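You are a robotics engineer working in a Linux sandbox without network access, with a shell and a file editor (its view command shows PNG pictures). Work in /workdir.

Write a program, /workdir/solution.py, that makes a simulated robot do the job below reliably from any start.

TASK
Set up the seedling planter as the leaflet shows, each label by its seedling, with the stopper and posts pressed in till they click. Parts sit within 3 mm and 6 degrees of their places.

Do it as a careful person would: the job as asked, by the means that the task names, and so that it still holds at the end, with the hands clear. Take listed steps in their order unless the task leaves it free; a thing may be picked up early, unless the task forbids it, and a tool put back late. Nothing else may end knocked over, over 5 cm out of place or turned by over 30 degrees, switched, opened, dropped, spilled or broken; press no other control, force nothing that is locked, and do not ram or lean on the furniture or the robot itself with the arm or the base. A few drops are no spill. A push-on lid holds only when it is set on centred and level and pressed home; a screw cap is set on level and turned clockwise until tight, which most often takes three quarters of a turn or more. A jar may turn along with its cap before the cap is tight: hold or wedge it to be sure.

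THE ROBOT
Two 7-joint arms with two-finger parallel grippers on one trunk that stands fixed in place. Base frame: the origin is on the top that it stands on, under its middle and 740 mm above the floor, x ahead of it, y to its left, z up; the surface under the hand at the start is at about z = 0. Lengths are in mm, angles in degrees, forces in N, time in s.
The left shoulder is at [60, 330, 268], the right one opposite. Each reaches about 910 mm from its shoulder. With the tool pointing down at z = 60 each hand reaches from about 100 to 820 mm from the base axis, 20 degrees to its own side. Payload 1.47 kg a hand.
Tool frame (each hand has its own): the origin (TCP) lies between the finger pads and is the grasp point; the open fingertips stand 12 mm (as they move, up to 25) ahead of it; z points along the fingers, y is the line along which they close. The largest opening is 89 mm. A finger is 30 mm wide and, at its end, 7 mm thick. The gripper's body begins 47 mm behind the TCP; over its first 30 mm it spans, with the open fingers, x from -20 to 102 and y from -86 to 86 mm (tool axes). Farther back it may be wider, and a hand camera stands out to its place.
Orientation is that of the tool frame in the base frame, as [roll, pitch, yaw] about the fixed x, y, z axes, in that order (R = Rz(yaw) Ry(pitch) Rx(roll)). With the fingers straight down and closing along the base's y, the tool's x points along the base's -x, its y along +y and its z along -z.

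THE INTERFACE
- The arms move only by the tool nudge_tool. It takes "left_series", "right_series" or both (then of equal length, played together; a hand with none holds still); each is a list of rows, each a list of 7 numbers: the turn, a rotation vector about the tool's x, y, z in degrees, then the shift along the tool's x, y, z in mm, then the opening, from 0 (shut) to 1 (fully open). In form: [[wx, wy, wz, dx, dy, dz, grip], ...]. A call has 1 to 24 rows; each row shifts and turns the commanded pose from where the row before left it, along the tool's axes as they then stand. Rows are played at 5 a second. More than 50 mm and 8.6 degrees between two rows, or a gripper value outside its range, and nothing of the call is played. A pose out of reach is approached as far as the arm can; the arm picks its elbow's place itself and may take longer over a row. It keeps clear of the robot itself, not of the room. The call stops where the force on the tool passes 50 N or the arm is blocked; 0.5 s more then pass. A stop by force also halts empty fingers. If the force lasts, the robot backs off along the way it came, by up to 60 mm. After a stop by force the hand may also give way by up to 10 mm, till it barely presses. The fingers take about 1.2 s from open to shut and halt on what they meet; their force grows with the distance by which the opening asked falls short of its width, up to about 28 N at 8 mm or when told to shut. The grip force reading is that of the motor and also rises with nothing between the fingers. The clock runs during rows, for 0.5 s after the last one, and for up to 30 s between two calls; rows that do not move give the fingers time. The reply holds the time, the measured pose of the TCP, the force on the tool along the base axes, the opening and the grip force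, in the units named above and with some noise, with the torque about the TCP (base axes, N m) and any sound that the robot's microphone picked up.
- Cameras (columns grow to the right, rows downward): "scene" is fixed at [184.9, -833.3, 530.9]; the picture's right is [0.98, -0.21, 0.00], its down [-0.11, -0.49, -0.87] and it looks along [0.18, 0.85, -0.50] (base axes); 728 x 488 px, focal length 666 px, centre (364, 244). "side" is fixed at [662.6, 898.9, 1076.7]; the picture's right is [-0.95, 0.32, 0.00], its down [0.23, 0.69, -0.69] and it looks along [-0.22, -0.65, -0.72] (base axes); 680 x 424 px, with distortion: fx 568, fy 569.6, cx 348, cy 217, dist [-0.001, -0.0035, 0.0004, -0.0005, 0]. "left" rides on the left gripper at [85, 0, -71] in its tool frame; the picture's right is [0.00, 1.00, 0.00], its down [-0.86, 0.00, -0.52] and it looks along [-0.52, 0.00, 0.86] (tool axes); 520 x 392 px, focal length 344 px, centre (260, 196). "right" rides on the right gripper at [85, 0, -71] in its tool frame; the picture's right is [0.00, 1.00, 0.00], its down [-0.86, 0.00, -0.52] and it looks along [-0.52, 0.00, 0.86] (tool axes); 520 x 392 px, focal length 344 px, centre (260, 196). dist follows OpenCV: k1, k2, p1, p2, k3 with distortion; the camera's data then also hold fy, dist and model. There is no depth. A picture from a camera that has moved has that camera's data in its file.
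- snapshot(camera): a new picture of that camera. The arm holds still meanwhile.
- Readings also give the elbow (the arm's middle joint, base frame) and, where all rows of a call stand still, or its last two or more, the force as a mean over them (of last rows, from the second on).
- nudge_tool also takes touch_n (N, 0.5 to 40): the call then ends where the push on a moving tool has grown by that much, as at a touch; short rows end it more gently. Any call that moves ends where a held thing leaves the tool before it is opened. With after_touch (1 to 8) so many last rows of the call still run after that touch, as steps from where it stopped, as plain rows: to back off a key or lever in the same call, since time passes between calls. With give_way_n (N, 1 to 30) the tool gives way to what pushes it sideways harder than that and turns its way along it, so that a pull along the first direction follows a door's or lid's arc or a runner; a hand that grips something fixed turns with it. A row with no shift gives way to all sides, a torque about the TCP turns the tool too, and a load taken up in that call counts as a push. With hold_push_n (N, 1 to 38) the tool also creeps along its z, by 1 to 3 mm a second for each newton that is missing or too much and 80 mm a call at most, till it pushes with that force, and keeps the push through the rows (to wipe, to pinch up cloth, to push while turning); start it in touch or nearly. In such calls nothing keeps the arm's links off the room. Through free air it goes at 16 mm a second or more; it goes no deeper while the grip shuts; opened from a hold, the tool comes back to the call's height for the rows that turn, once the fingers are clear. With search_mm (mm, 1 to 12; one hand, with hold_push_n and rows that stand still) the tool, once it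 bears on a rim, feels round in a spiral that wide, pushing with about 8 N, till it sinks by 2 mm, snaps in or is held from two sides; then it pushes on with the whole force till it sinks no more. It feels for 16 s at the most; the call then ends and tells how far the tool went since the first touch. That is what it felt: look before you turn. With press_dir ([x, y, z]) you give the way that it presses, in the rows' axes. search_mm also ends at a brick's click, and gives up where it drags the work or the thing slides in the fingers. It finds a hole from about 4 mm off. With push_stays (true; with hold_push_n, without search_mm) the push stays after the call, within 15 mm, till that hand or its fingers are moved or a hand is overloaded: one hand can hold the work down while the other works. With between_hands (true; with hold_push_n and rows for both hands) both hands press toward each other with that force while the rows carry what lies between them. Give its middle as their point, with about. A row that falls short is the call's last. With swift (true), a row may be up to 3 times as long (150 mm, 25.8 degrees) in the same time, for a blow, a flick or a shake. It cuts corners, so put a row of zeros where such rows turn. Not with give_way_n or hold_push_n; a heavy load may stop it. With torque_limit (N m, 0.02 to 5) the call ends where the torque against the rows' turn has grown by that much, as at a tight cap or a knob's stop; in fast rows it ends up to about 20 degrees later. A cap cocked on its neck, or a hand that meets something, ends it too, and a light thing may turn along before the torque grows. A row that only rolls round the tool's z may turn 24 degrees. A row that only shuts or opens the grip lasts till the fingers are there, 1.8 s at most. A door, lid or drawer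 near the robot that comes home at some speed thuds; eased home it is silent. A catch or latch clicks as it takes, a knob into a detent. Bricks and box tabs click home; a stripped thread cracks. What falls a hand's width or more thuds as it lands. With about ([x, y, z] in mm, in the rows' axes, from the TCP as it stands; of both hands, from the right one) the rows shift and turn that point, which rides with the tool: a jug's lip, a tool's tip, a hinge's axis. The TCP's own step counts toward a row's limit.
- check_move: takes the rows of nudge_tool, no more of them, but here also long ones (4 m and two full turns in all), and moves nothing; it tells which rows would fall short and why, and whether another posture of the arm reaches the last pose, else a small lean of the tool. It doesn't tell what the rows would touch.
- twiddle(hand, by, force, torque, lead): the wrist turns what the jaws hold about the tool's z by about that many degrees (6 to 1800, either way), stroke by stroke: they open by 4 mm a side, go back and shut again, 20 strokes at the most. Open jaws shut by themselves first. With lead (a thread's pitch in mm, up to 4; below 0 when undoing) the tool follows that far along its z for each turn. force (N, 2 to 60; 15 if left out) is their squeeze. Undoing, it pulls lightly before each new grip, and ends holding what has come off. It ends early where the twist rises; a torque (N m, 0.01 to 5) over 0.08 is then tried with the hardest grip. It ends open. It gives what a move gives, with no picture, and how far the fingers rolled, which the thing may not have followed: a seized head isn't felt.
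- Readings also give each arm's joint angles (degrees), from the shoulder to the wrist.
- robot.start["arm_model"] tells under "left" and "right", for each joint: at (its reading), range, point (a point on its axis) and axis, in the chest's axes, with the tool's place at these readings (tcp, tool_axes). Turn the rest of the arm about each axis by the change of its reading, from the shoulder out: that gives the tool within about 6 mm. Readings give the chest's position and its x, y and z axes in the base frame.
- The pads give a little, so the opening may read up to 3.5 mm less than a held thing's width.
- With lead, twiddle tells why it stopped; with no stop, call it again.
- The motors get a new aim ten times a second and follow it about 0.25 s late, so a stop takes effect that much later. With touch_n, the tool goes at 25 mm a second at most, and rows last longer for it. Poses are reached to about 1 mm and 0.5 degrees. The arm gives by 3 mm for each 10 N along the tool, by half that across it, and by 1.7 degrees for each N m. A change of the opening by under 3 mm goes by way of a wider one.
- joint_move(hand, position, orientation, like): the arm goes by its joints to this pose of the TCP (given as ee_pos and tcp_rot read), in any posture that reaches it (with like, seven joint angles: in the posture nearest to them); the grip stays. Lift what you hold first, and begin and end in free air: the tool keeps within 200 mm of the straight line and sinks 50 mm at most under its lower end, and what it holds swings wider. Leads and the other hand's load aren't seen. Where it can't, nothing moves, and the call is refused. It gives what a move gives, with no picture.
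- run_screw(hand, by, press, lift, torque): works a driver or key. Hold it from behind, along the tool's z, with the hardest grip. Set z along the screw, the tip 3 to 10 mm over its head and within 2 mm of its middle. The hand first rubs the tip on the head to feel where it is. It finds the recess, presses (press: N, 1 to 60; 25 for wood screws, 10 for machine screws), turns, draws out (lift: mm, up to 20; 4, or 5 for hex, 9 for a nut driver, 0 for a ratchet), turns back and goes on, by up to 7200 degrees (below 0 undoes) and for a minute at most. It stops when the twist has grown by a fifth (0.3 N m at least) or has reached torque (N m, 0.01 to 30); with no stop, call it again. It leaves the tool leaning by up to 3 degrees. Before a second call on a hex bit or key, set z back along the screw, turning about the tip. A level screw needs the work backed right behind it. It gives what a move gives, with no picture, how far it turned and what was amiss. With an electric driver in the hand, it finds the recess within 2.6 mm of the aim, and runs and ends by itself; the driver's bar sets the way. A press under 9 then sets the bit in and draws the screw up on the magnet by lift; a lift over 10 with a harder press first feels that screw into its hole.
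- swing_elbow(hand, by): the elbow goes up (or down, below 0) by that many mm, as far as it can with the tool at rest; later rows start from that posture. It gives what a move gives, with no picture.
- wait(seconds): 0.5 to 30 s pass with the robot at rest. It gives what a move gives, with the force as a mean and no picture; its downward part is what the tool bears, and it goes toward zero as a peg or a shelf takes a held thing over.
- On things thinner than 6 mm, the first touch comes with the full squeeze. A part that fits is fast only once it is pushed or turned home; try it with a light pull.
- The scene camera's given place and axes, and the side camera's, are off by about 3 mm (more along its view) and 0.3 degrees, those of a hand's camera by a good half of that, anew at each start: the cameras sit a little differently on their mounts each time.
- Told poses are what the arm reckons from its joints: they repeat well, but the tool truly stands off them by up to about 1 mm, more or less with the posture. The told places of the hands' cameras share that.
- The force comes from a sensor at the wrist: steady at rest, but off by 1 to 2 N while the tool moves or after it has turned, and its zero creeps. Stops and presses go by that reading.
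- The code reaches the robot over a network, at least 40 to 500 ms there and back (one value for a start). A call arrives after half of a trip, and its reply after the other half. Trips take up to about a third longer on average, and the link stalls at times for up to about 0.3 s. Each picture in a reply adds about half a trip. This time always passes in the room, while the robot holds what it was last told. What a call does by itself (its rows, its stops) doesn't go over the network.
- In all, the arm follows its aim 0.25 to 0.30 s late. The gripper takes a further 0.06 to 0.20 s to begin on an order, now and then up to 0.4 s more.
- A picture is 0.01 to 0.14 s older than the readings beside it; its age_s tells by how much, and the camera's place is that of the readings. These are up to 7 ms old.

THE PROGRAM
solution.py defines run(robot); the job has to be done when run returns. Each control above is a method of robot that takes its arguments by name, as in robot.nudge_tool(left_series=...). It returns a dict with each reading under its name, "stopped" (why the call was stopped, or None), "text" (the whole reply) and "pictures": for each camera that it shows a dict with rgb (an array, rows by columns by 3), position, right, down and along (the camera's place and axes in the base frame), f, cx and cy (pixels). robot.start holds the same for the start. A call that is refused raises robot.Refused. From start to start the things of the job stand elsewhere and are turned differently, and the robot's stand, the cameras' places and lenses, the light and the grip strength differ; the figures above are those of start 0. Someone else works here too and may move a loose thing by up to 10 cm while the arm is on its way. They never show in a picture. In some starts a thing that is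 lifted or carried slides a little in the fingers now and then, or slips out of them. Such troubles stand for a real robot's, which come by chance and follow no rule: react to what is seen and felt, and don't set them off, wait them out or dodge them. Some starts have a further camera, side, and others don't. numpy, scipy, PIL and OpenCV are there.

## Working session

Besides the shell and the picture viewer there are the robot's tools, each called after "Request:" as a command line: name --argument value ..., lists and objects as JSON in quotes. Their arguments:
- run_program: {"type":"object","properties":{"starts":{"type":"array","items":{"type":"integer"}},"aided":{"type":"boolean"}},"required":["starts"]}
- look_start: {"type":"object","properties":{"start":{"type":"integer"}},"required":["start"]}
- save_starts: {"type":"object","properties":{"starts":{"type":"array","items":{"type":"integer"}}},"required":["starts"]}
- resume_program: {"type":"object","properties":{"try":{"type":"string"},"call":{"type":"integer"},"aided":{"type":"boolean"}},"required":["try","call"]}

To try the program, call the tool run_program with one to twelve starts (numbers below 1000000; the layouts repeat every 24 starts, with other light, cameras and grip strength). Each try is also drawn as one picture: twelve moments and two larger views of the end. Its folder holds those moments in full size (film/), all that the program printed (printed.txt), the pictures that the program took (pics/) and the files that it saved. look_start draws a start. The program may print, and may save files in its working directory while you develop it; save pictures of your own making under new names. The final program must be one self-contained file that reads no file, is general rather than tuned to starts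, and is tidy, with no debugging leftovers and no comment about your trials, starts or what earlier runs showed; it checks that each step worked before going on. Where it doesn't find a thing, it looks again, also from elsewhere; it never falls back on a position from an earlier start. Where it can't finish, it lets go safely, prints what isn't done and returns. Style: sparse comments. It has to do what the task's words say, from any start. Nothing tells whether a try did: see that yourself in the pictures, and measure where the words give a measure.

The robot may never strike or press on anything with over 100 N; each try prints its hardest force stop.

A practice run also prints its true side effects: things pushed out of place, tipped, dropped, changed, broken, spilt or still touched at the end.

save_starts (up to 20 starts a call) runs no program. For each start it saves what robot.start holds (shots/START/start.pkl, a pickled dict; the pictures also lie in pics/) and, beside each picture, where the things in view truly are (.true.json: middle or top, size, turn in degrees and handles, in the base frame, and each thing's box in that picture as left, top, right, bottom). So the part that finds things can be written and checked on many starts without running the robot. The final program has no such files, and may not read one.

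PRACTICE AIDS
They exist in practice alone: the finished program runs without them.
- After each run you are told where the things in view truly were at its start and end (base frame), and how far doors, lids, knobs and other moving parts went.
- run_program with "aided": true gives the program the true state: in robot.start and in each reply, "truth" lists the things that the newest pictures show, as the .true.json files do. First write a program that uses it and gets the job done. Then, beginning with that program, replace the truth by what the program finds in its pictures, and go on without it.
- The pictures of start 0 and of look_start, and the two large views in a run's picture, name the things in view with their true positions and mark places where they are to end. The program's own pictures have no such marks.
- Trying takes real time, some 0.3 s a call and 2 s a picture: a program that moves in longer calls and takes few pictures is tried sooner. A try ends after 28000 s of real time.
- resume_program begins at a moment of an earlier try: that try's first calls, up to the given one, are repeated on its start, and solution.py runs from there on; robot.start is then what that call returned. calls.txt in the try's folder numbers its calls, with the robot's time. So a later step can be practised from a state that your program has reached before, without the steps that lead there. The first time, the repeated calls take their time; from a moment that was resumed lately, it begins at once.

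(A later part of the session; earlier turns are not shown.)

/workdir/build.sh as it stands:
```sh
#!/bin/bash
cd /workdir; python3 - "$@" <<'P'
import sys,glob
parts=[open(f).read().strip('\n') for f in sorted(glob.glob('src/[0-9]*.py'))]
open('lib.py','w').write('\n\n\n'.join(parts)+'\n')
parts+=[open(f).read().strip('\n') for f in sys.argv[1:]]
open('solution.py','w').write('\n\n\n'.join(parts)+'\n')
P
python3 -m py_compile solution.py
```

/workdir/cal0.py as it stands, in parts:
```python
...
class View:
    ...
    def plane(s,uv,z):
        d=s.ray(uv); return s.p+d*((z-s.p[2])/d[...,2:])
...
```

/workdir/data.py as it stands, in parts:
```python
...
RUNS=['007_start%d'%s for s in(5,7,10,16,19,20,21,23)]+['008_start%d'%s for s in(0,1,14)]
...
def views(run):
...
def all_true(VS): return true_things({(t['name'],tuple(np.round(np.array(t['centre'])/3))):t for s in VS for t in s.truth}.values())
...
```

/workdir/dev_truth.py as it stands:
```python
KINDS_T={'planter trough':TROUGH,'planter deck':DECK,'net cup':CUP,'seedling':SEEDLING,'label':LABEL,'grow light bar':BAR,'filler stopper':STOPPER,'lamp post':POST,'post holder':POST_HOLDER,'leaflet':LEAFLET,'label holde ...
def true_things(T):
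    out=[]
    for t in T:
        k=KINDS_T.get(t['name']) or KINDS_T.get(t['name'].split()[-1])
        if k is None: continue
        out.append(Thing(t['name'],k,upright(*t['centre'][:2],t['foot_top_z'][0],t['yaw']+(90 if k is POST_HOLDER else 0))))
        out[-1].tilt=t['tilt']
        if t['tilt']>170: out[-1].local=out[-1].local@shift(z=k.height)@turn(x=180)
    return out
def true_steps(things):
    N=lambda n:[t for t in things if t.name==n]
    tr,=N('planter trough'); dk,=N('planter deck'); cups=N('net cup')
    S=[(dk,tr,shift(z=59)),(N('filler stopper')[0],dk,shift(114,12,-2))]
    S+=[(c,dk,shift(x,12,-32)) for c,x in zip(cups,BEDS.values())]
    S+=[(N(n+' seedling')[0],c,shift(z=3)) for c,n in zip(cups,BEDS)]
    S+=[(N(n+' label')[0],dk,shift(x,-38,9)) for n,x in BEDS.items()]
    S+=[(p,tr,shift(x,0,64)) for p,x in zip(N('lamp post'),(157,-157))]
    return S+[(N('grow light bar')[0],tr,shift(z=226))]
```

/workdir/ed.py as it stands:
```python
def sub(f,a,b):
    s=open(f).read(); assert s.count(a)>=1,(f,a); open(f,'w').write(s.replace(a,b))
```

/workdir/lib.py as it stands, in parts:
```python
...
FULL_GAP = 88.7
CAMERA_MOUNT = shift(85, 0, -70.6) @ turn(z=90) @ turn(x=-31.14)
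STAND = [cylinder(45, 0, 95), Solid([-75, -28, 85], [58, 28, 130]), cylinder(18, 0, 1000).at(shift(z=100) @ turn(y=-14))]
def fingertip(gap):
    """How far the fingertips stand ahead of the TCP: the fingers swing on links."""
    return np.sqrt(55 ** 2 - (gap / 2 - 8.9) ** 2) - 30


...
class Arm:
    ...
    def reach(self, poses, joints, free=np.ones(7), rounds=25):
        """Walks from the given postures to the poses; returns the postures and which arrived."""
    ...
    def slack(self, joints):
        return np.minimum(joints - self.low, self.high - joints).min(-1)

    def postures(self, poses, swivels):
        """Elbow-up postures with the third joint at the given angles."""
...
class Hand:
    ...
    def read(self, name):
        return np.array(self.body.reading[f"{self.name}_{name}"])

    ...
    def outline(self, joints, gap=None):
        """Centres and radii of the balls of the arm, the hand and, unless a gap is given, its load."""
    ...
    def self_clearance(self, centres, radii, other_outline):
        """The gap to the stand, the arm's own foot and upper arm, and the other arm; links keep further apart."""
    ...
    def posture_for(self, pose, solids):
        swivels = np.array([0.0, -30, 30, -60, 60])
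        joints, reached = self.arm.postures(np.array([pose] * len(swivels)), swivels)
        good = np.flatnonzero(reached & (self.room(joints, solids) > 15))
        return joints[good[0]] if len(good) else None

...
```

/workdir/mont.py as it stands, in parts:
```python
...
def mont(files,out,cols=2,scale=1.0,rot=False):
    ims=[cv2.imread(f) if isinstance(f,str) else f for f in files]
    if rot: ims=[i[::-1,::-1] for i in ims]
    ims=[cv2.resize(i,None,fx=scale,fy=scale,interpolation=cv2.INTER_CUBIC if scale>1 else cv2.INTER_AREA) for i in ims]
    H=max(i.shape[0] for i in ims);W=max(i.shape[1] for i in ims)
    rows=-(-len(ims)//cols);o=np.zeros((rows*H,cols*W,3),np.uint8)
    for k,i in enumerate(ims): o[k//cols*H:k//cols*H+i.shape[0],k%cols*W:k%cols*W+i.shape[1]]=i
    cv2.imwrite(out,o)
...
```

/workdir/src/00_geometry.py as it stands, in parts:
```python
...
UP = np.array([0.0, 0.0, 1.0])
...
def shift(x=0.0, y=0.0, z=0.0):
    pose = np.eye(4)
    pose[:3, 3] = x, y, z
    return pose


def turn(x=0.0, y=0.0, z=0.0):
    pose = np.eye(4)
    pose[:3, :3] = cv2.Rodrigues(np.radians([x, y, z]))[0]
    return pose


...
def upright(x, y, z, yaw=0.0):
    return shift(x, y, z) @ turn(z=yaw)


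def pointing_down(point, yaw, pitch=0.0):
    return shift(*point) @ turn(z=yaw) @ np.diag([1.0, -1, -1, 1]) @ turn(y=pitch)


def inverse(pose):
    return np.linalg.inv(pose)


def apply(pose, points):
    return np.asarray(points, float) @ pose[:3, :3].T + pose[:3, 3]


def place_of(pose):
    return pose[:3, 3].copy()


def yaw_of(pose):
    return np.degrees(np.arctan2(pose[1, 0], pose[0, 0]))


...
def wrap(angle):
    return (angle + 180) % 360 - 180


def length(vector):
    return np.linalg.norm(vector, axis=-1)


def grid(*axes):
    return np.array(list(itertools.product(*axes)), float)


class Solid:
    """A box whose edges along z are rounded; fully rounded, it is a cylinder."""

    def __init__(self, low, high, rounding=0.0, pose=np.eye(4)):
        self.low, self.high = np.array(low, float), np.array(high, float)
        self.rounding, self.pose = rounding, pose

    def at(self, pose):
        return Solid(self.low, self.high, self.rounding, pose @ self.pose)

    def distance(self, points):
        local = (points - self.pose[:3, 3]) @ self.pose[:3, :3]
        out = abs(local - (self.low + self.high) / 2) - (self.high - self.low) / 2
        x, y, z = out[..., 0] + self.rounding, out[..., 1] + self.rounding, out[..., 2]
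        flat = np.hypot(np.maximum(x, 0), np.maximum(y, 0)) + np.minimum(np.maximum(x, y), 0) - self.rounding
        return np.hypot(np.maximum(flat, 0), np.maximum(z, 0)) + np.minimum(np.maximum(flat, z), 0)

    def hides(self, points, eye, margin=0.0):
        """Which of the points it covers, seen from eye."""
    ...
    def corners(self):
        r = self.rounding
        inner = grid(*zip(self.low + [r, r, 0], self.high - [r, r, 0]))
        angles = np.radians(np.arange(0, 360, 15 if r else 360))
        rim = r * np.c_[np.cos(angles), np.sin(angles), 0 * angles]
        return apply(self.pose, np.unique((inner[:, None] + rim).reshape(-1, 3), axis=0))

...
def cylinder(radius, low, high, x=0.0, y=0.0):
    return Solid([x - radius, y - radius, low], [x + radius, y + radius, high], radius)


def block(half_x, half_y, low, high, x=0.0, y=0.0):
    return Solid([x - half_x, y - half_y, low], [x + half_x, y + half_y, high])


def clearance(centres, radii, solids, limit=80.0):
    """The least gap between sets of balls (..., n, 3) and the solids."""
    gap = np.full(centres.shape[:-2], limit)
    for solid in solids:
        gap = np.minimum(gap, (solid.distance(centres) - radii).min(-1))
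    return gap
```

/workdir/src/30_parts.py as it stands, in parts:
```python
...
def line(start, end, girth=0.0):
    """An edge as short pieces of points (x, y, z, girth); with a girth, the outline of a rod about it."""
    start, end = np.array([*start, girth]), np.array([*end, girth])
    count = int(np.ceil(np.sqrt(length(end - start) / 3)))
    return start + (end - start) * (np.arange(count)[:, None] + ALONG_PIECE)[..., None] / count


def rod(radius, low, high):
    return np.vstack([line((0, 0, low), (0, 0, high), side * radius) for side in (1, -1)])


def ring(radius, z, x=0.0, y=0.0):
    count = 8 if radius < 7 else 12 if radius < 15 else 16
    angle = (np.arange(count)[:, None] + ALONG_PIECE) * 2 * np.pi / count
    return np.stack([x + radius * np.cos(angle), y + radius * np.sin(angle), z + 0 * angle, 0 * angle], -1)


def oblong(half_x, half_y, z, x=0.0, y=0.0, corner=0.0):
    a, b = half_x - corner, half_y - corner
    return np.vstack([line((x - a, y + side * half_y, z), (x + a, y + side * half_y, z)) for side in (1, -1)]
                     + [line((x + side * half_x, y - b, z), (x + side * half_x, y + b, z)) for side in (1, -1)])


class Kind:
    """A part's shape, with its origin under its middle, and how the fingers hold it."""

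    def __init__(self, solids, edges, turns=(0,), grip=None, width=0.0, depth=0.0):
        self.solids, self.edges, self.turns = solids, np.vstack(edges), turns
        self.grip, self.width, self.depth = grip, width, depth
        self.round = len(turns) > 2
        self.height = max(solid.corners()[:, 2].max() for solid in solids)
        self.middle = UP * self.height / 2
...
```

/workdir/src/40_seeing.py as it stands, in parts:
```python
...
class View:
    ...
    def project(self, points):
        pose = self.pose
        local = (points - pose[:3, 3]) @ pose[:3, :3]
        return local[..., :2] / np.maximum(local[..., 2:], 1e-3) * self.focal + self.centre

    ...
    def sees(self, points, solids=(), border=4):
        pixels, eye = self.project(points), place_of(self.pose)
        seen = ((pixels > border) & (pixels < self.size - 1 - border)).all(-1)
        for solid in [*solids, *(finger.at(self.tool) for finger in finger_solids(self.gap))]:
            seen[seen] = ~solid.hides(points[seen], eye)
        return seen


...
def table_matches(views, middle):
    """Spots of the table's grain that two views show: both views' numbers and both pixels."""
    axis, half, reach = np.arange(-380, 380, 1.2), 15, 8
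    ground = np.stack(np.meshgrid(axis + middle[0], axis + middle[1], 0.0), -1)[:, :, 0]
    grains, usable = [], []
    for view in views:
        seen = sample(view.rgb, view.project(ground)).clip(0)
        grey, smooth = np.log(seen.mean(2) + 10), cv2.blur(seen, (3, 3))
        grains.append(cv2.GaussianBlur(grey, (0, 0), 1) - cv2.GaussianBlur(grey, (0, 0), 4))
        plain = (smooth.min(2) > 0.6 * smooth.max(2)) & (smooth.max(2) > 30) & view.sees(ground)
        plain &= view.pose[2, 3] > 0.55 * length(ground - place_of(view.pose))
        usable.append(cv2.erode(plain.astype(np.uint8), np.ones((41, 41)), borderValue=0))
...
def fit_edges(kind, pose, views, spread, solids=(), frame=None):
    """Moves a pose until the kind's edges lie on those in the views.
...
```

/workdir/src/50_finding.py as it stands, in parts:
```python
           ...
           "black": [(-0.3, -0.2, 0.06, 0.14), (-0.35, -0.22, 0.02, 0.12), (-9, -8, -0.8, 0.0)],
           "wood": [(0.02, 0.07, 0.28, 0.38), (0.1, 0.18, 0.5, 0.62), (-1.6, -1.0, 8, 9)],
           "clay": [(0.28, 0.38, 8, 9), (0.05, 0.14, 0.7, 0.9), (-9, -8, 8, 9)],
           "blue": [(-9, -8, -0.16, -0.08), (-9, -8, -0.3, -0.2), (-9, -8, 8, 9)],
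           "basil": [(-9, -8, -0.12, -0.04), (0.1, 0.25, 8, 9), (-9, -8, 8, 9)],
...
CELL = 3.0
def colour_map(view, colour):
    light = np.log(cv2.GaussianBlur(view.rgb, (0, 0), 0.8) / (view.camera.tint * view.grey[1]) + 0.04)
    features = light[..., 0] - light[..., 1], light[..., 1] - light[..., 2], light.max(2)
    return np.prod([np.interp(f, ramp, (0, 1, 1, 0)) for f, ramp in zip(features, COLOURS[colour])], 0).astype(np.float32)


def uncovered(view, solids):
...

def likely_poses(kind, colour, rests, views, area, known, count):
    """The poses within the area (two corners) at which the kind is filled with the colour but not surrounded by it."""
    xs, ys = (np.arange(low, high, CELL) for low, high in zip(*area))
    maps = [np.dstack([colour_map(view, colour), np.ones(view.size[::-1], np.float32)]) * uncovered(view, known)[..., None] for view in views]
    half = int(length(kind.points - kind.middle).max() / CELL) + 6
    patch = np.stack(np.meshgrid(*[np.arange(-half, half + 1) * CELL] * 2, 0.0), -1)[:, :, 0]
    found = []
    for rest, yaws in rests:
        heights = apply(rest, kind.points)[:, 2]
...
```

View /workdir/v/a.png

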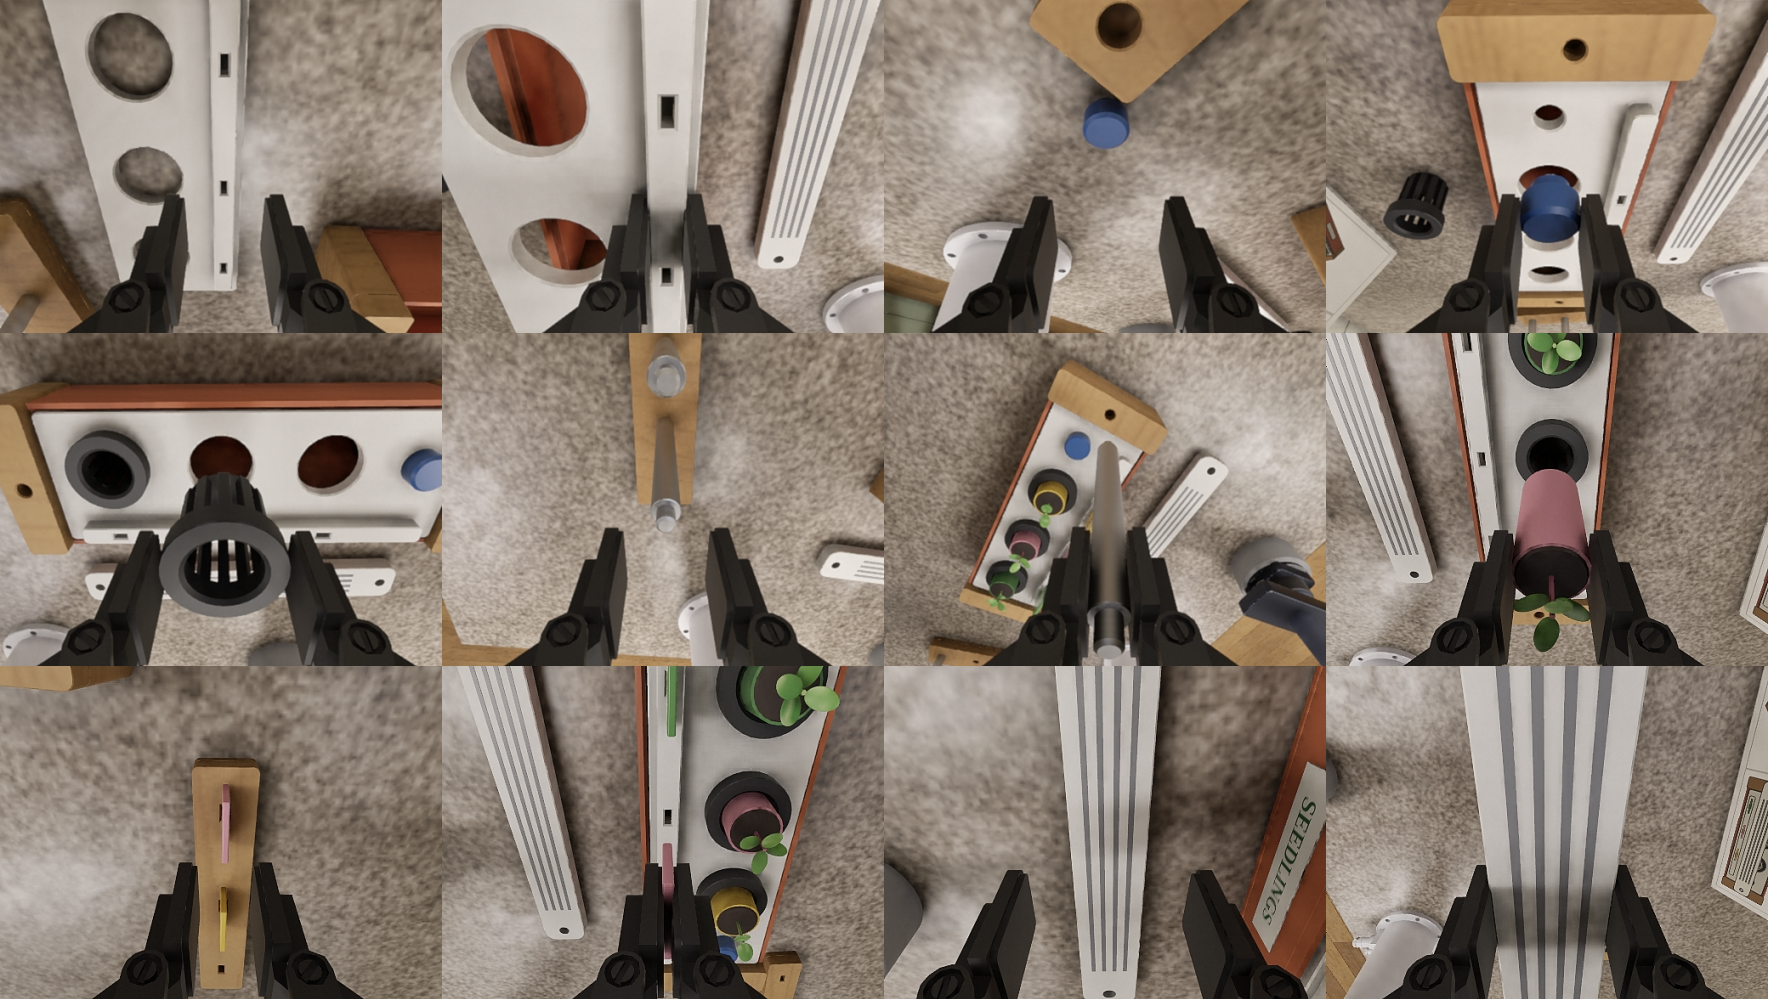

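```bash
cd /workdir && python3 - <<'E'
s=open('src/30_parts.py').read()
a=s.index('class Kind:')
s=s[:a]+'''Grip = collections.namedtuple("Grip", "tool width cost")


def grips_from_above(z, width, xs=(0,), y=0, yaws=(0,)):
    """Tool poses in a part's frame with the fingertips at z; a leaning finger reaches as deep with its lower corner."""
    grips = []
    for pitch, x, yaw in itertools.product((0, -15, 15, -30, 30), xs, yaws):
        corner = -15 * np.sign(pitch)
        lean = pointing_down([corner * (1 - abs(pitch) / 50), 0, 0], 0, pitch)
        grips.append(Grip(upright(x, y, z, yaw) @ lean @ shift(-corner, 0, -fingertip(width)), width, abs(pitch) / 2 + abs(x) / 3))
    return grips


def grips_from_below(z, width, x=0):
    return [Grip(pointing_down([x, 0, z], 0, 180) @ shift(z=-fingertip(width)), width, 0)]


def grips_from_aside(z, width, reach, yaws=(0,)):
    """Tool poses across a lying part that leave it free above z."""
    return [Grip(turn(z=yaw) @ pointing_down([0, 0, z - 15], 0, pitch) @ shift(z=reach - fingertip(width)), width, 10 * (pitch > 0))
            for yaw in yaws for pitch in (-90, 90)]


class Kind:
    """A part's shape, with its origin under its middle.

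    turns: how it may be turned in its seat; depth: how far it goes into the seat; falls: the tilts it can lie at;
    grips: those it is set with; handles: those it is passed to the other hand with.
    """

    def __init__(self, solids, edges, turns=(0,), depth=0.0, falls=(), grips=(), handles=()):
        self.solids, self.edges, self.turns, self.depth = solids, np.vstack(edges), turns, depth
        self.falls, self.grips, self.handles = falls, grips, handles
        self.round = len(turns) > 2
        self.points = np.vstack([solid.points(20) for solid in solids])
        self.height = self.points[:, 2].max()
        self.middle = UP * self.height / 2
        self.radius = length(self.points - self.middle).max()

    def resting(self, tilt):
        pose = turn(x=tilt) @ shift(*-self.middle)
        return shift(z=-apply(pose, self.points)[:, 2].min()) @ pose

    def visible_edges(self, pose, view, solids):
        eye = apply(inverse(pose), place_of(view.pose))
        toward, girth = eye * [1, 1, 0] / length(eye[:2]), self.edges[..., 3:]
        near = np.minimum(abs(girth) / length(eye[:2]), 1)
        pieces = self.edges[..., :3] + abs(girth) * near * toward + girth * np.sqrt(1 - near ** 2) * np.cross(UP, toward)
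        probes = pieces[:, ::3]
        seen = view.sees(apply(pose, probes), solids) & (near[:, ::3, 0] < 0.7)
        for solid in self.solids:
            seen &= ~solid.hides(probes + 2 * (eye - probes) / length(eye - probes)[..., None], eye, -0.2)
        return apply(pose, pieces[seen.all(1)])


ANY_WAY, EITHER_WAY = range(0, 360, 15), (0, 180)
BEDS = {"basil": -97, "radish": -22, "squash": 53}
ENDS = (157, -157)

TROUGH = Kind([block(142, 55, 0, 65), *(block(15, 58, 0, 76, x) for x in ENDS)],
              [*(oblong(15, 58, 76, x, corner=5) for x in ENDS), *(ring(5.05, 75.4, x) for x in ENDS),
               *(line((-140, y, z), (140, y, z)) for y, z in ((-55, 0.8), (55, 0.8), (-56, 65), (56, 65)))])
DECK = Kind([block(141, 50, 0, 10), block(125, 7, 10, 22, y=-38)],
            [oblong(141, 50, 9.9, corner=5), oblong(140.5, 49.5, 0.5, corner=5), oblong(125, 7, 22, y=-38, corner=3),
             ring(8.7, 9.5, 114, 12), *(ring(22.25, 9.5, x, 12) for x in BEDS.values()),
             *(oblong(5.15, 2.1, 21.7, x, -38) for x in BEDS.values())],
            depth=18, grips=grips_from_above(11.5, 14, (0, -25, 25), -38, EITHER_WAY))
STOPPER = Kind([cylinder(8, 0, 9), cylinder(12.8, 9, 21), cylinder(11, 21, 23)],
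               [ring(8, 1), ring(12.8, 9), ring(12.8, 21), ring(11, 23), rod(12.8, 9, 21), rod(8, 1, 9)],
               ANY_WAY, 9, (180, 90), grips_from_above(11, 26), grips_from_below(6.5, 16) + grips_from_aside(7, 16, 10))
CUP = Kind([cylinder(18.5, 0, 3), cylinder(21.7, 3, 40), cylinder(26.35, 40, 52)],
           [ring(26.3, 52), ring(26.35, 40.2), ring(18.4, 52), ring(21.7, 3), rod(26.35, 40, 52), rod(21.7, 3, 40)],
           ANY_WAY, 40, (180, 83), grips_from_above(42, 52), grips_from_below(25, 43) + grips_from_aside(33, 43, 14))
SEEDLING = Kind([cylinder(15.8, 0, 65), cylinder(15.8, 76, 87)],
                [ring(15.8, 65), ring(14.4, 65.5), ring(15.4, 1), rod(15.9, 1, 65)],
                ANY_WAY, 48, (90,), grips_from_above(50.5, 32), grips_from_aside(42, 32, 12))
LABEL = Kind([block(5, 2, 0, 11), block(20, 2, 11, 37)],
             [oblong(19.9, 2, 36.7), oblong(19.8, 2, 11), *(line((x, y, 11), (x, y, 37)) for x in (-19.8, 19.8) for y in (-2, 2)),
              *(line((x, y, 0), (x, y, 11)) for x in (-4.9, 4.9) for y in (-1.9, 1.9))],
             (0,), 11, (90, -90), grips_from_above(17, 4, yaws=EITHER_WAY), grips_from_aside(33, 40, 1.3, (90, -90)))
POST = Kind([cylinder(4.9, 0, 12), cylinder(7.9, 12, 162), cylinder(4.9, 162, 174)],
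            [rod(7.9, 12, 162), ring(7.9, 12), ring(7.9, 162), ring(3.7, 174), rod(4.9, 162, 173), ring(4.9, 1), rod(4.9, 1, 12)],
            ANY_WAY, 12, (90,), grips_from_above(130, 16), grips_from_aside(102, 16, 6.5))
BAR = Kind([block(135, 10, 0, 2.5), block(172, 22, 2.5, 18.5)],
           [oblong(172, 22, 18.1, corner=10), *(ring(5.05, 18.5, x) for x in ENDS),
            *(oblong(125, 1.5, 18.9, y=y) for y in (-12, -4, 4, 12))],
           EITHER_WAY, 12, (), grips_from_above(4, 44, (0, -25, 25)))
LABEL_HOLDER = Kind([block(110, 20, 0, 18)], [oblong(110, 20, z, corner=5) for z in (0, 18)], EITHER_WAY)
POST_HOLDER = Kind([block(90, 30, 0, 20)], [*(oblong(90, 30, z, corner=5) for z in (0, 20)), ring(9.3, 19.6, -65)])
LEAFLET = Kind([Solid([-210, 0, -4], [210, 325, 0], pose=shift(0, -96, 3) @ turn(x=54)), block(180, 50, 0, 120, y=46)],
               [*(line((-210, y, z), (210, y, z)) for y, z in ((-96, 3), (95, 266))),
                *(line((x, -96, 3), (x, 95, 266)) for x in (-210, 210))])


class Thing:
    """One part; its pose is kept against its host: the thing or the hand that carries it."""

    def __init__(self, name, kind, colour):
        self.name, self.kind, self.colour = name, kind, colour
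        self.host = self.local = None

    @property
    def pose(self):
        return self.local if self.host is None else self.host.pose @ self.local

    @pose.setter
    def pose(self, pose):
        self.local = pose if self.host is None else inverse(self.host.pose) @ pose

    def rest_on(self, host):
        pose, self.host = self.pose, host
        self.pose = pose

    def solids(self):
        return [solid.at(self.pose) for solid in self.kind.solids]
'''
open('src/30_parts.py','w').write(s)

s=open('src/50_finding.py').read()
a=s.index('def likely_poses')
s=s[:a]+'''def template(kind, pose, levels):
    """For each level, weights on the cells inside the posed kind and, negative, on those just outside its outline."""
    half = int(kind.radius / CELL) + 6
    axis = np.arange(-half, half + 1) * CELL
    gaps = np.array([np.min([solid.at(pose).distance(plane(axis, axis, z)) for solid in kind.solids], 0) for z in levels])
    plan = np.zeros(gaps.shape[1:], np.uint8)
    for solid in kind.solids:
        cv2.fillConvexPoly(plan, cv2.convexHull(np.rint(solid.at(pose).corners()[:, :2] / CELL + half).astype(np.int32)), 1)
    inside, outside = gaps < 1, (cv2.dilate(plan, np.ones((7, 7))) > plan) & (gaps < 25)
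    return inside / inside.sum() - outside / outside.sum()


def likely_poses(thing, tilt, floor, views, area, covered):
    """Poses within an area (two corners) at which the thing's colour fills its shape and ends there; the best first."""
    kind = thing.kind
    xs, ys = (np.arange(low, high, CELL) for low, high in zip(*area))
    rest = shift(z=floor) @ kind.resting(tilt)
    levels = floor + np.ptp(apply(rest, kind.points)[:, 2]) * np.array([0.06, 0.35, 0.65])
    sums = np.zeros((len(levels), len(ys), len(xs), 2))
    for view in views:
        free = uncovered(view, covered)
        both = np.dstack([colour_map(view, thing.colour) * free, free])
        for total, z in zip(sums, levels):
            points = plane(xs, ys, z)
            weight = np.interp(length(points - place_of(view.pose)), (500, 900), (1, 0.05))
            total += cv2.remap(both, view.project(points).clip(-9, 9999).astype(np.float32), None, cv2.INTER_LINEAR) * weight[..., None]
    layers = ((sums[..., 0] + 0.05) / (sums[..., 1] + 0.2)).astype(np.float32)
    yaws = np.linspace(0, 360, 1 if kind.round and tilt % 180 == 0 else 4 * int(np.clip(kind.radius / 9, 6, 18)), endpoint=False)
    scores = np.array([sum(cv2.filter2D(layer, -1, weights) for layer, weights in zip(layers, template(kind, turn(z=yaw) @ rest, levels)))
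                       for yaw in yaws])
    best = scores.max(0)
    peaks = np.argwhere((best == cv2.dilate(best, np.ones((11, 11)))) & (best > 0.15))
    return [(best[row, column], upright(xs[column], ys[row], 0, yaws[scores[:, row, column].argmax()]) @ rest)
            for row, column in sorted(peaks, key=lambda peak: -best[tuple(peak)])[:3]]


def search(thing, rests, views, area, covered, solids):
    """The pose, out of those that the colours suggest, whose edges show best, with a score for it."""
    kind, finds = thing.kind, [(0.0, None)]
    loose = 3 + kind.radius / 25
    for tilt, floor in rests:
        for fill, rough in likely_poses(thing, tilt, floor, views, area, covered):
            middle = shift(*apply(rough, kind.middle))
            near = sorted(views, key=lambda view: -len(kind.visible_edges(rough, view, solids)) / length(place_of(view.pose - middle)))[:5]
            for angle in (0, 180):
                pose = middle @ turn(z=angle) @ inverse(middle) @ rough
                for spread in (loose, loose / 3):
                    pose, share, count = fit_edges(kind, pose, near, standing_spread(kind, spread), solids)
                if count >= 8:
                    finds.append((fill + share, pose))
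    return max(finds, key=lambda find: find[0])


def standing_spread(kind, sideways):
    return sideways, sideways, 0.4, 0.1, 0.1, np.degrees(sideways / kind.radius)
'''
s=s.replace('''           "wood": [(0.02, 0.07, 0.28, 0.38), (0.1, 0.18, 0.5, 0.62), (-1.6, -1.0, 8, 9)],
           "clay": [(0.28, 0.38, 8, 9), (0.05, 0.14, 0.7, 0.9), (-9, -8, 8, 9)],
''','''           "brown": [(0.02, 0.07, 8, 9), (0.08, 0.16, 0.6, 0.9), (-9, -8, 8, 9)],
''')
open('src/50_finding.py','w').write(s)
from ed import sub
sub('src/00_geometry.py','''class Solid:''','''def plane(xs, ys, z):
    return np.stack(np.meshgrid(xs, ys, float(z)), -1)[:, :, 0]


class Solid:''')
sub('src/40_seeing.py','np.stack(np.meshgrid(axis + middle[0], axis + middle[1], 0.0), -1)[:, :, 0]','plane(axis + middle[0], axis + middle[1], 0)')
E
cat > src/60_planning.py <<'E'
# ---------------------------------------------------------------- choosing hands, grips and places

TABLE = block(3000, 3000, -100, 0)
CARRYING_HEIGHT = 110
Stance = collections.namedtuple("Stance", "cost hand grip tool lift joints room")


def looking_at(point, distance, yaw, pitch):
    pose = pointing_down([0, 0, 0], yaw, pitch)
    return shift(*(point - apply(pose @ CAMERA_MOUNT, [0, 0, distance]))) @ pose


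def cheapest(choices):
    return min(filter(None, choices), key=lambda choice: choice[0], default=None)


def stance_at(hand, kind, pose, grip, solids, leans=(0,)):
    """The way to hold a part at a pose, and to come down on it, that leaves the most room; None if there is none."""
    arm = hand.arm
    turns, leans, swivels = grid(kind.turns, leans, (0, -35, 35, -70, 70)).T
    pivots = [shift(0, -np.sign(lean) * grip.width / 2, -fingertip(grip.width)) for lean in leans]
    tools = np.array([pose @ turn(z=angle) @ grip.tool @ inverse(pivot) @ turn(x=lean) @ pivot
                      for angle, lean, pivot in zip(turns, leans, pivots)])
    fits = (abs(tools[:, 2, 1]) < 0.3) & (tools[:, 2, 2] < -0.7)
    if not fits.any():
        return None
    swivels, tools = swivels[fits], tools[fits]
    lift = shift(z=max(kind.depth + 50, CARRYING_HEIGHT - apply(pose, kind.points)[:, 2].min()))
    above, fits = arm.postures(lift @ tools, swivels)
    if not fits.any():
        return None
    swivels, tools, above = swivels[fits], tools[fits], above[fits]
    down, fits = arm.reach(tools, above)
    centres, radii = hand.outline(np.linspace(down, above, 4), grip.width + 10)
    lowest = (centres[0, :, :, 2] - radii).min(-1)
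    tall = [solid for solid in solids if solid.corners()[:, 2].max() > max(lowest.min(), 0.5)]
    fingers = clearance(centres[:, :, radii == 0], 0, tall).min(0)
    bulk = clearance(centres[:, :, radii > 0], radii[radii > 0], [TABLE, *solids]).min(0)
    itself = hand.self_clearance(centres[::3], radii, hand.other.outline(hand.other.parked, FULL_GAP)).min(0)
    sight = np.linspace((lift @ tools @ CAMERA_MOUNT)[:, :3, 3], tools[:, :3, 3] - 15 * UP, 12, axis=1)
    stretch = length((lift @ tools)[:, :3, 3] - 250 * tools[:, :3, 2] - arm.shoulder)
    fits &= (lowest > 0.2) & (fingers > 1) & (bulk > 3) & (itself > 5) & (arm.slack(down) > 3)
    cost = (20 / (abs(fingers) + 1) + 60 / (abs(bulk) + 2) + 120 / (abs(itself) + 2) + 30 / (abs(arm.slack(down)) + 1)
            + abs(swivels) / 40 + (above[:, 6] / 150) ** 2 + 2 * (clearance(sight, 0, tall) < 5)
            + np.maximum(stretch - 620, 0) / 30 + 60 * abs(tools[:, 2, 1]) + 20 * (1 + tools[:, 2, 2])
            + sum(100 * (abs(above - joints).max(1) < 25) for joints in hand.refused))
    best = np.argmin(np.where(fits, cost, np.inf))
    if not fits[best]:
        return None
    return Stance(cost[best] + grip.cost / 2, hand, grip, tools[best], lift, above[best], min(fingers[best], bulk[best]))


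def plan_carry(hands, kind, pose, goal, solids):
    """The stances for taking and for setting a part; where one hand cannot do both, they belong to different hands."""
    plan = None
    for grip, hand in itertools.product(kind.grips, hands):
        if not plan or plan[0] > 6 + grip.cost:
            take = stance_at(hand, kind, pose, grip, solids, (0, -10, 10) if kind in (BAR, DECK) else (0,))
            leave = take and stance_at(hand, kind, goal, grip, solids)
            plan = cheapest([plan, leave and (take.cost + leave.cost, take, leave)])
    for grip, hand in itertools.product(() if plan else kind.handles, hands):
        take = stance_at(hand, kind, pose, grip, solids)
        leave = take and cheapest(stance_at(hand.other, kind, goal, other, solids) for other in kind.grips)
        plan = cheapest([plan, leave and (take.cost + leave.cost, take, leave)])
    return plan and plan[1:]


def plan_meeting(giver, thing, grip, solids):
    """Where the giver should offer what it holds, the taker's tool against that, and both arms' postures."""
    taker, kind, choices = giver.other, thing.kind, []
    for place, rise, spin in itertools.product(((380, 0, 330), (300, -100 * giver.side, 400)), (90, 45), range(0, 360, 45)):
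        offered = shift(*place) @ turn(x=rise * giver.side) @ turn(z=spin)
        giving = offered @ inverse(thing.local)
        own = giver.posture_for(giving, solids)
        if own is None:
            continue
        theirs, their_radii = giver.outline(own, giver.opening + 10)
        tools = np.array([offered @ turn(z=angle) @ grip.tool for angle in kind.turns if angle % 90 == 0])
        waiting, reached = taker.arm.postures(tools @ shift(z=-STAND_OFF), np.zeros(len(tools)))
        closed, arrived = taker.arm.reach(tools, waiting)
        centres, radii = taker.outline(closed, grip.width + 16)
        apart = (length(centres[:, :, None] - theirs) - radii[:, None] - their_radii)[:, radii[:, None] + their_radii > 0].min(1)
        room = np.minimum(clearance(*taker.outline(waiting, FULL_GAP), solids + STAND), apart)
        for i in np.flatnonzero(reached & arrived & (room > 10) & (taker.arm.slack(closed) > 4)):
            cost = 300 / room[i] + 60 / giver.arm.slack(own) + 60 / taker.arm.slack(closed[i]) + abs(own[4:] + closed[i, 4:]).sum() / 500
            choices.append((cost, giving, own, inverse(offered) @ tools[i], waiting[i]))
    return [choice[1:] for choice in sorted(choices, key=lambda choice: choice[0])]
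E
sed -i 's/^CARRYING_HEIGHT = 110/CARRYING_HEIGHT, STAND_OFF = 110, 80/' src/60_planning.py
./build.sh; cat > t_find.py <<'E'
from data import *
import sys
AREA=((-150,-850),(850,850))
if __name__=='__main__':
 for run in RUNS[int(sys.argv[1])::2]:
  VS=[v for v in views(run) if v.tag=='survey']; t0=time.time(); T=all_true(VS); out=[]; F=[]
  for name,col in [('leaflet','white'),('planter trough','brown'),('planter deck','white'),('grow light bar','white'),('label holder','brown'),('post holder','brown')]+[('net cup','black')]*4+[('filler stopper','blue')]+[(n+' seedling',n) for n in BEDS]:
    ts=[t for t in T if t.name==name]; th=Thing(name,ts[0].kind,col)
    known=STAND+[s for t in F if t.colour==col or t.kind is LEAFLET for s in t.solids()]
    sc,p=search(th,[(0,0)]+[(180,0)]*(th.kind is STOPPER),VS,AREA,known,[s for t in F for s in t.solids()])
    s=name.split()[0][0]+name.split()[-1][:3]+f':{sc:.2f}'
    if p is not None:
        t=min(ts,key=lambda t:length(place_of(t.pose)[:2]-place_of(p)[:2]))
        s+=f"/{length(place_of(t.pose)-place_of(p)):.0f}"+(f"/{wrap(yaw_of(p)-yaw_of(t.pose)):.0f}" if not th.kind.round else '')
        th.pose=p; F.append(th)
    out.append(s)
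  print(run[9:],' '.join(out),round(time.time()-t0),flush=True)
E
python3 - <<'E'
from ed import sub
sub('/workdir/dev_truth.py',"out.append(Thing(t['name'],k,upright(*t['centre'][:2],t['foot_top_z'][0],t['yaw']+(90 if k is POST_HOLDER else 0))))","out.append(Thing(t['name'],k,None)); out[-1].local=upright(*t['centre'][:2],t['foot_top_z'][0],t['yaw']+(90 if k is POST_HOLDER else 0))")
for a,b in (('z=59','z=58'),('12,-2)','12,1)'),('-32','-30'),('z=3)','z=4)'),('-38,9','-38,11'),('226','223.5')): sub('/workdir/dev_truth.py',a,b)
E
export OMP_NUM_THREADS=1 OPENBLAS_NUM_THREADS=1; python3 t_find.py 0 & python3 t_find.py 1; wait
```

```text
5 llea:0.99/1/0 ptro:0.90/29/-180 pdec:1.51/1/-0 gbar:1.48/1/0 lhol:1.37/1/180 phol:1.53/1/-0 ncup:1.37/1 ncup:1.30/0 ncup:1.26/2 ncup:0.32/238 fsto:1.59/1 bsee:1.38/1 rsee:1.35/1 ssee:1.33/1 34
7 llea:1.00/2/-0 ptro:0.66/744/-59 pdec:1.41/1/0 gbar:1.47/1/-180 lhol:1.41/1/-180 phol:1.57/1/0 ncup:1.11/1 ncup:1.08/1 ncup:1.03/1 ncup:0.41/604 fsto:1.57/1 bsee:1.19/1 rsee:1.22/1 ssee:1.12/1 35
10 llea:0.63/230/2 ptro:1.33/1/0 pdec:0.56/315/-0 gbar:0.38/664/87 lhol:1.59/0/180 phol:1.57/1/-0 ncup:1.31/1 ncup:1.30/1 ncup:1.16/0 ncup:0.42/9 fsto:1.43/1 bsee:1.41/1 rsee:1.35/1 ssee:1.22/0 30
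16 llea:1.16/2/0 ptro:1.27/1/-180 pdec:1.49/1/0 gbar:1.46/1/-1 lhol:1.33/1/-180 phol:1.44/1/-0 ncup:1.33/1 ncup:1.21/1 ncup:1.19/1 ncup:0.40/498 fsto:1.12/2 bsee:1.32/1 rsee:1.34/1 ssee:1.23/0 32
19 llea:0.62/490/100 ptro:1.38/0/180 pdec:0.57/289/-82 gbar:1.22/1/180 lhol:1.61/0/0 phol:0.52/611/-180 ncup:1.30/1 ncup:1.29/1 ncup:1.26/1 ncup:1.02/0 fsto:1.57/0 bsee:1.34/1 rsee:1.28/1 ssee:1.24/0 27
20 llea:1.07/1/0 ptro:1.37/0/-180 pdec:1.49/1/0 gbar:1.38/0/0 lhol:1.45/1/180 phol:1.50/0/-0 ncup:1.36/1 ncup:1.27/0 ncup:1.21/1 ncup:0.41/417 fsto:1.48/0 bsee:1.42/1 rsee:1.35/1 ssee:1.24/1 30
21 llea:1.15/1/-0 ptro:0.67/789/-96 pdec:1.53/1/0 gbar:1.33/1/-0 lhol:1.45/1/180 phol:1.49/1/-0 ncup:1.21/1 ncup:1.13/1 ncup:1.02/1 ncup:0.27/315 fsto:1.56/0 bsee:1.27/1 rsee:1.38/1 ssee:1.09/0 30
23 llea:1.12/2/0 ptro:0.63/745/78 pdec:1.51/1/0 gbar:1.57/1/-180 lhol:1.48/0/180 phol:1.55/1/0 ncup:1.18/1 ncup:1.09/1 ncup:1.08/0 ncup:0.29/310 fsto:1.59/0 bsee:1.33/1 rsee:1.27/0 ssee:1.20/1 29
0 llea:0.99/1/0 ptro:0.80/30/-180 pdec:1.42/1/0 gbar:1.36/1/-180 lhol:1.59/1/-0 phol:1.50/0/0 ncup:1.33/1 ncup:1.30/1 ncup:1.15/1 ncup:0.29/287 fsto:1.49/1 bsee:1.39/1 rsee:1.30/1 ssee:1.33/1 30
1 llea:1.10/2/-0 ptro:1.29/1/180 pdec:1.33/1/-0 gbar:1.51/1/180 lhol:1.49/1/180 phol:1.50/0/0 ncup:1.18/1 ncup:1.11/1 ncup:1.10/1 ncup:0.31/385 fsto:1.44/0 bsee:1.40/0 rsee:1.33/1 ssee:1.23/1 30
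14 llea:1.16/1/-0 ptro:1.22/0/-180 pdec:1.27/2/-0 gbar:1.50/1/180 lhol:1.47/1/-0 phol:1.39/0/-0 ncup:1.29/1 ncup:1.23/0 ncup:1.12/1 ncup:0.26/418 fsto:1.29/1 bsee:1.35/1 rsee:1.34/1 ssee:1.24/1 28
```

```bash
cd /workdir && python3 - <<'E'
from ed import sub
f='src/50_finding.py'
sub(f,'''    half = int(kind.radius / CELL) + 6
''','''    rim = max(3, int(np.sqrt(kind.radius * np.ptp(levels)) / 12))
    half = int(kind.radius / CELL) + rim + 2
''')
sub(f,'''(cv2.dilate(plan, np.ones((7, 7))) > plan) & (gaps < 25)''','''(cv2.dilate(plan, None, iterations=rim) > plan) & (gaps < rim * CELL + 16)''')
E
./build.sh; cat > t.py <<'E'
from t_find import *
ims=[]
for run in RUNS:
  VS=[v for v in views(run) if v.tag=='survey']; T=all_true(VS); out=[]
  for name,col in [('leaflet','white'),('planter trough','brown')]:
    t,=[t for t in T if t.name==name]; t.colour=col
    c=likely_poses(t,0,0,VS,AREA,STAND)
    out+=[f"{sc:.2f}/{length(place_of(t.pose)-place_of(p)):.0f}/{wrap(yaw_of(p)-yaw_of(t.pose)):.0f}" for sc,p in c]+['|']
    if run[9:] in('10','19','21'):
      for z in ((16,93,172) if col=='white' else (50,)):
        P=plane(np.arange(-150,850,4),np.arange(-850,850,4),z); tot=0
        for v in VS:
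            fr=uncovered(v,STAND); tot=tot+cv2.remap(np.dstack([colour_map(v,col)*fr,fr]),v.project(P).clip(-9,9999).astype(np.float32),None,1)*np.interp(length(P-place_of(v.pose)),(500,900),(1,.05))[...,None]
        ims.append(np.dstack([(255*(tot[...,0]+.05)/(tot[...,1]+.2)).astype(np.uint8)]*3))
  print(run,*out)
mont(ims,'v/a.png',6,1)
E
rm v/a.png; python3 t.py
```

```text
007_start5 0.30/770/-24 0.29/28/-179 0.28/706/161 | 0.56/4/-177 0.31/780/58 0.29/758/63 |
007_start7 0.30/16/0 0.30/43/10 0.27/798/-180 | 0.56/1/1 0.52/740/-59 0.48/786/-59 |
007_start10 0.31/272/6 0.30/37/-174 0.28/731/176 | 0.54/744/-91 0.50/767/-91 0.46/3/4 |
007_start16 0.33/28/179 0.29/97/-1 0.27/284/-6 | 0.42/21/172 0.36/159/-153 0.28/155/-98 |
007_start19 0.30/412/100 0.27/470/175 0.26/457/-75 | 0.55/2/179 0.29/957/84 0.28/935/84 |
007_start20 0.30/9/-4 0.29/280/-4 0.27/771/-179 | 0.57/2/-180 0.28/216/-180 0.28/1066/-175 |
007_start21 0.39/12/-2 0.31/98/28 0.30/368/-12 | 0.48/803/-96 0.48/784/-96 0.39/6/4 |
007_start23 0.35/22/-5 0.33/62/15 0.30/478/-85 | 0.48/762/78 0.47/775/78 0.47/770/78 |
008_start0 0.34/62/17 0.31/30/-178 0.25/231/12 | 0.47/3/-180 0.28/732/100 0.28/758/-100 |
008_start1 0.36/49/11 0.30/468/86 0.29/152/-39 | 0.49/1/178 0.28/743/93 0.26/406/-112 |
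008_start14 0.31/19/-5 0.31/52/15 0.29/423/95 | 0.45/5/-180 0.42/46/170 0.28/741/90 |
```

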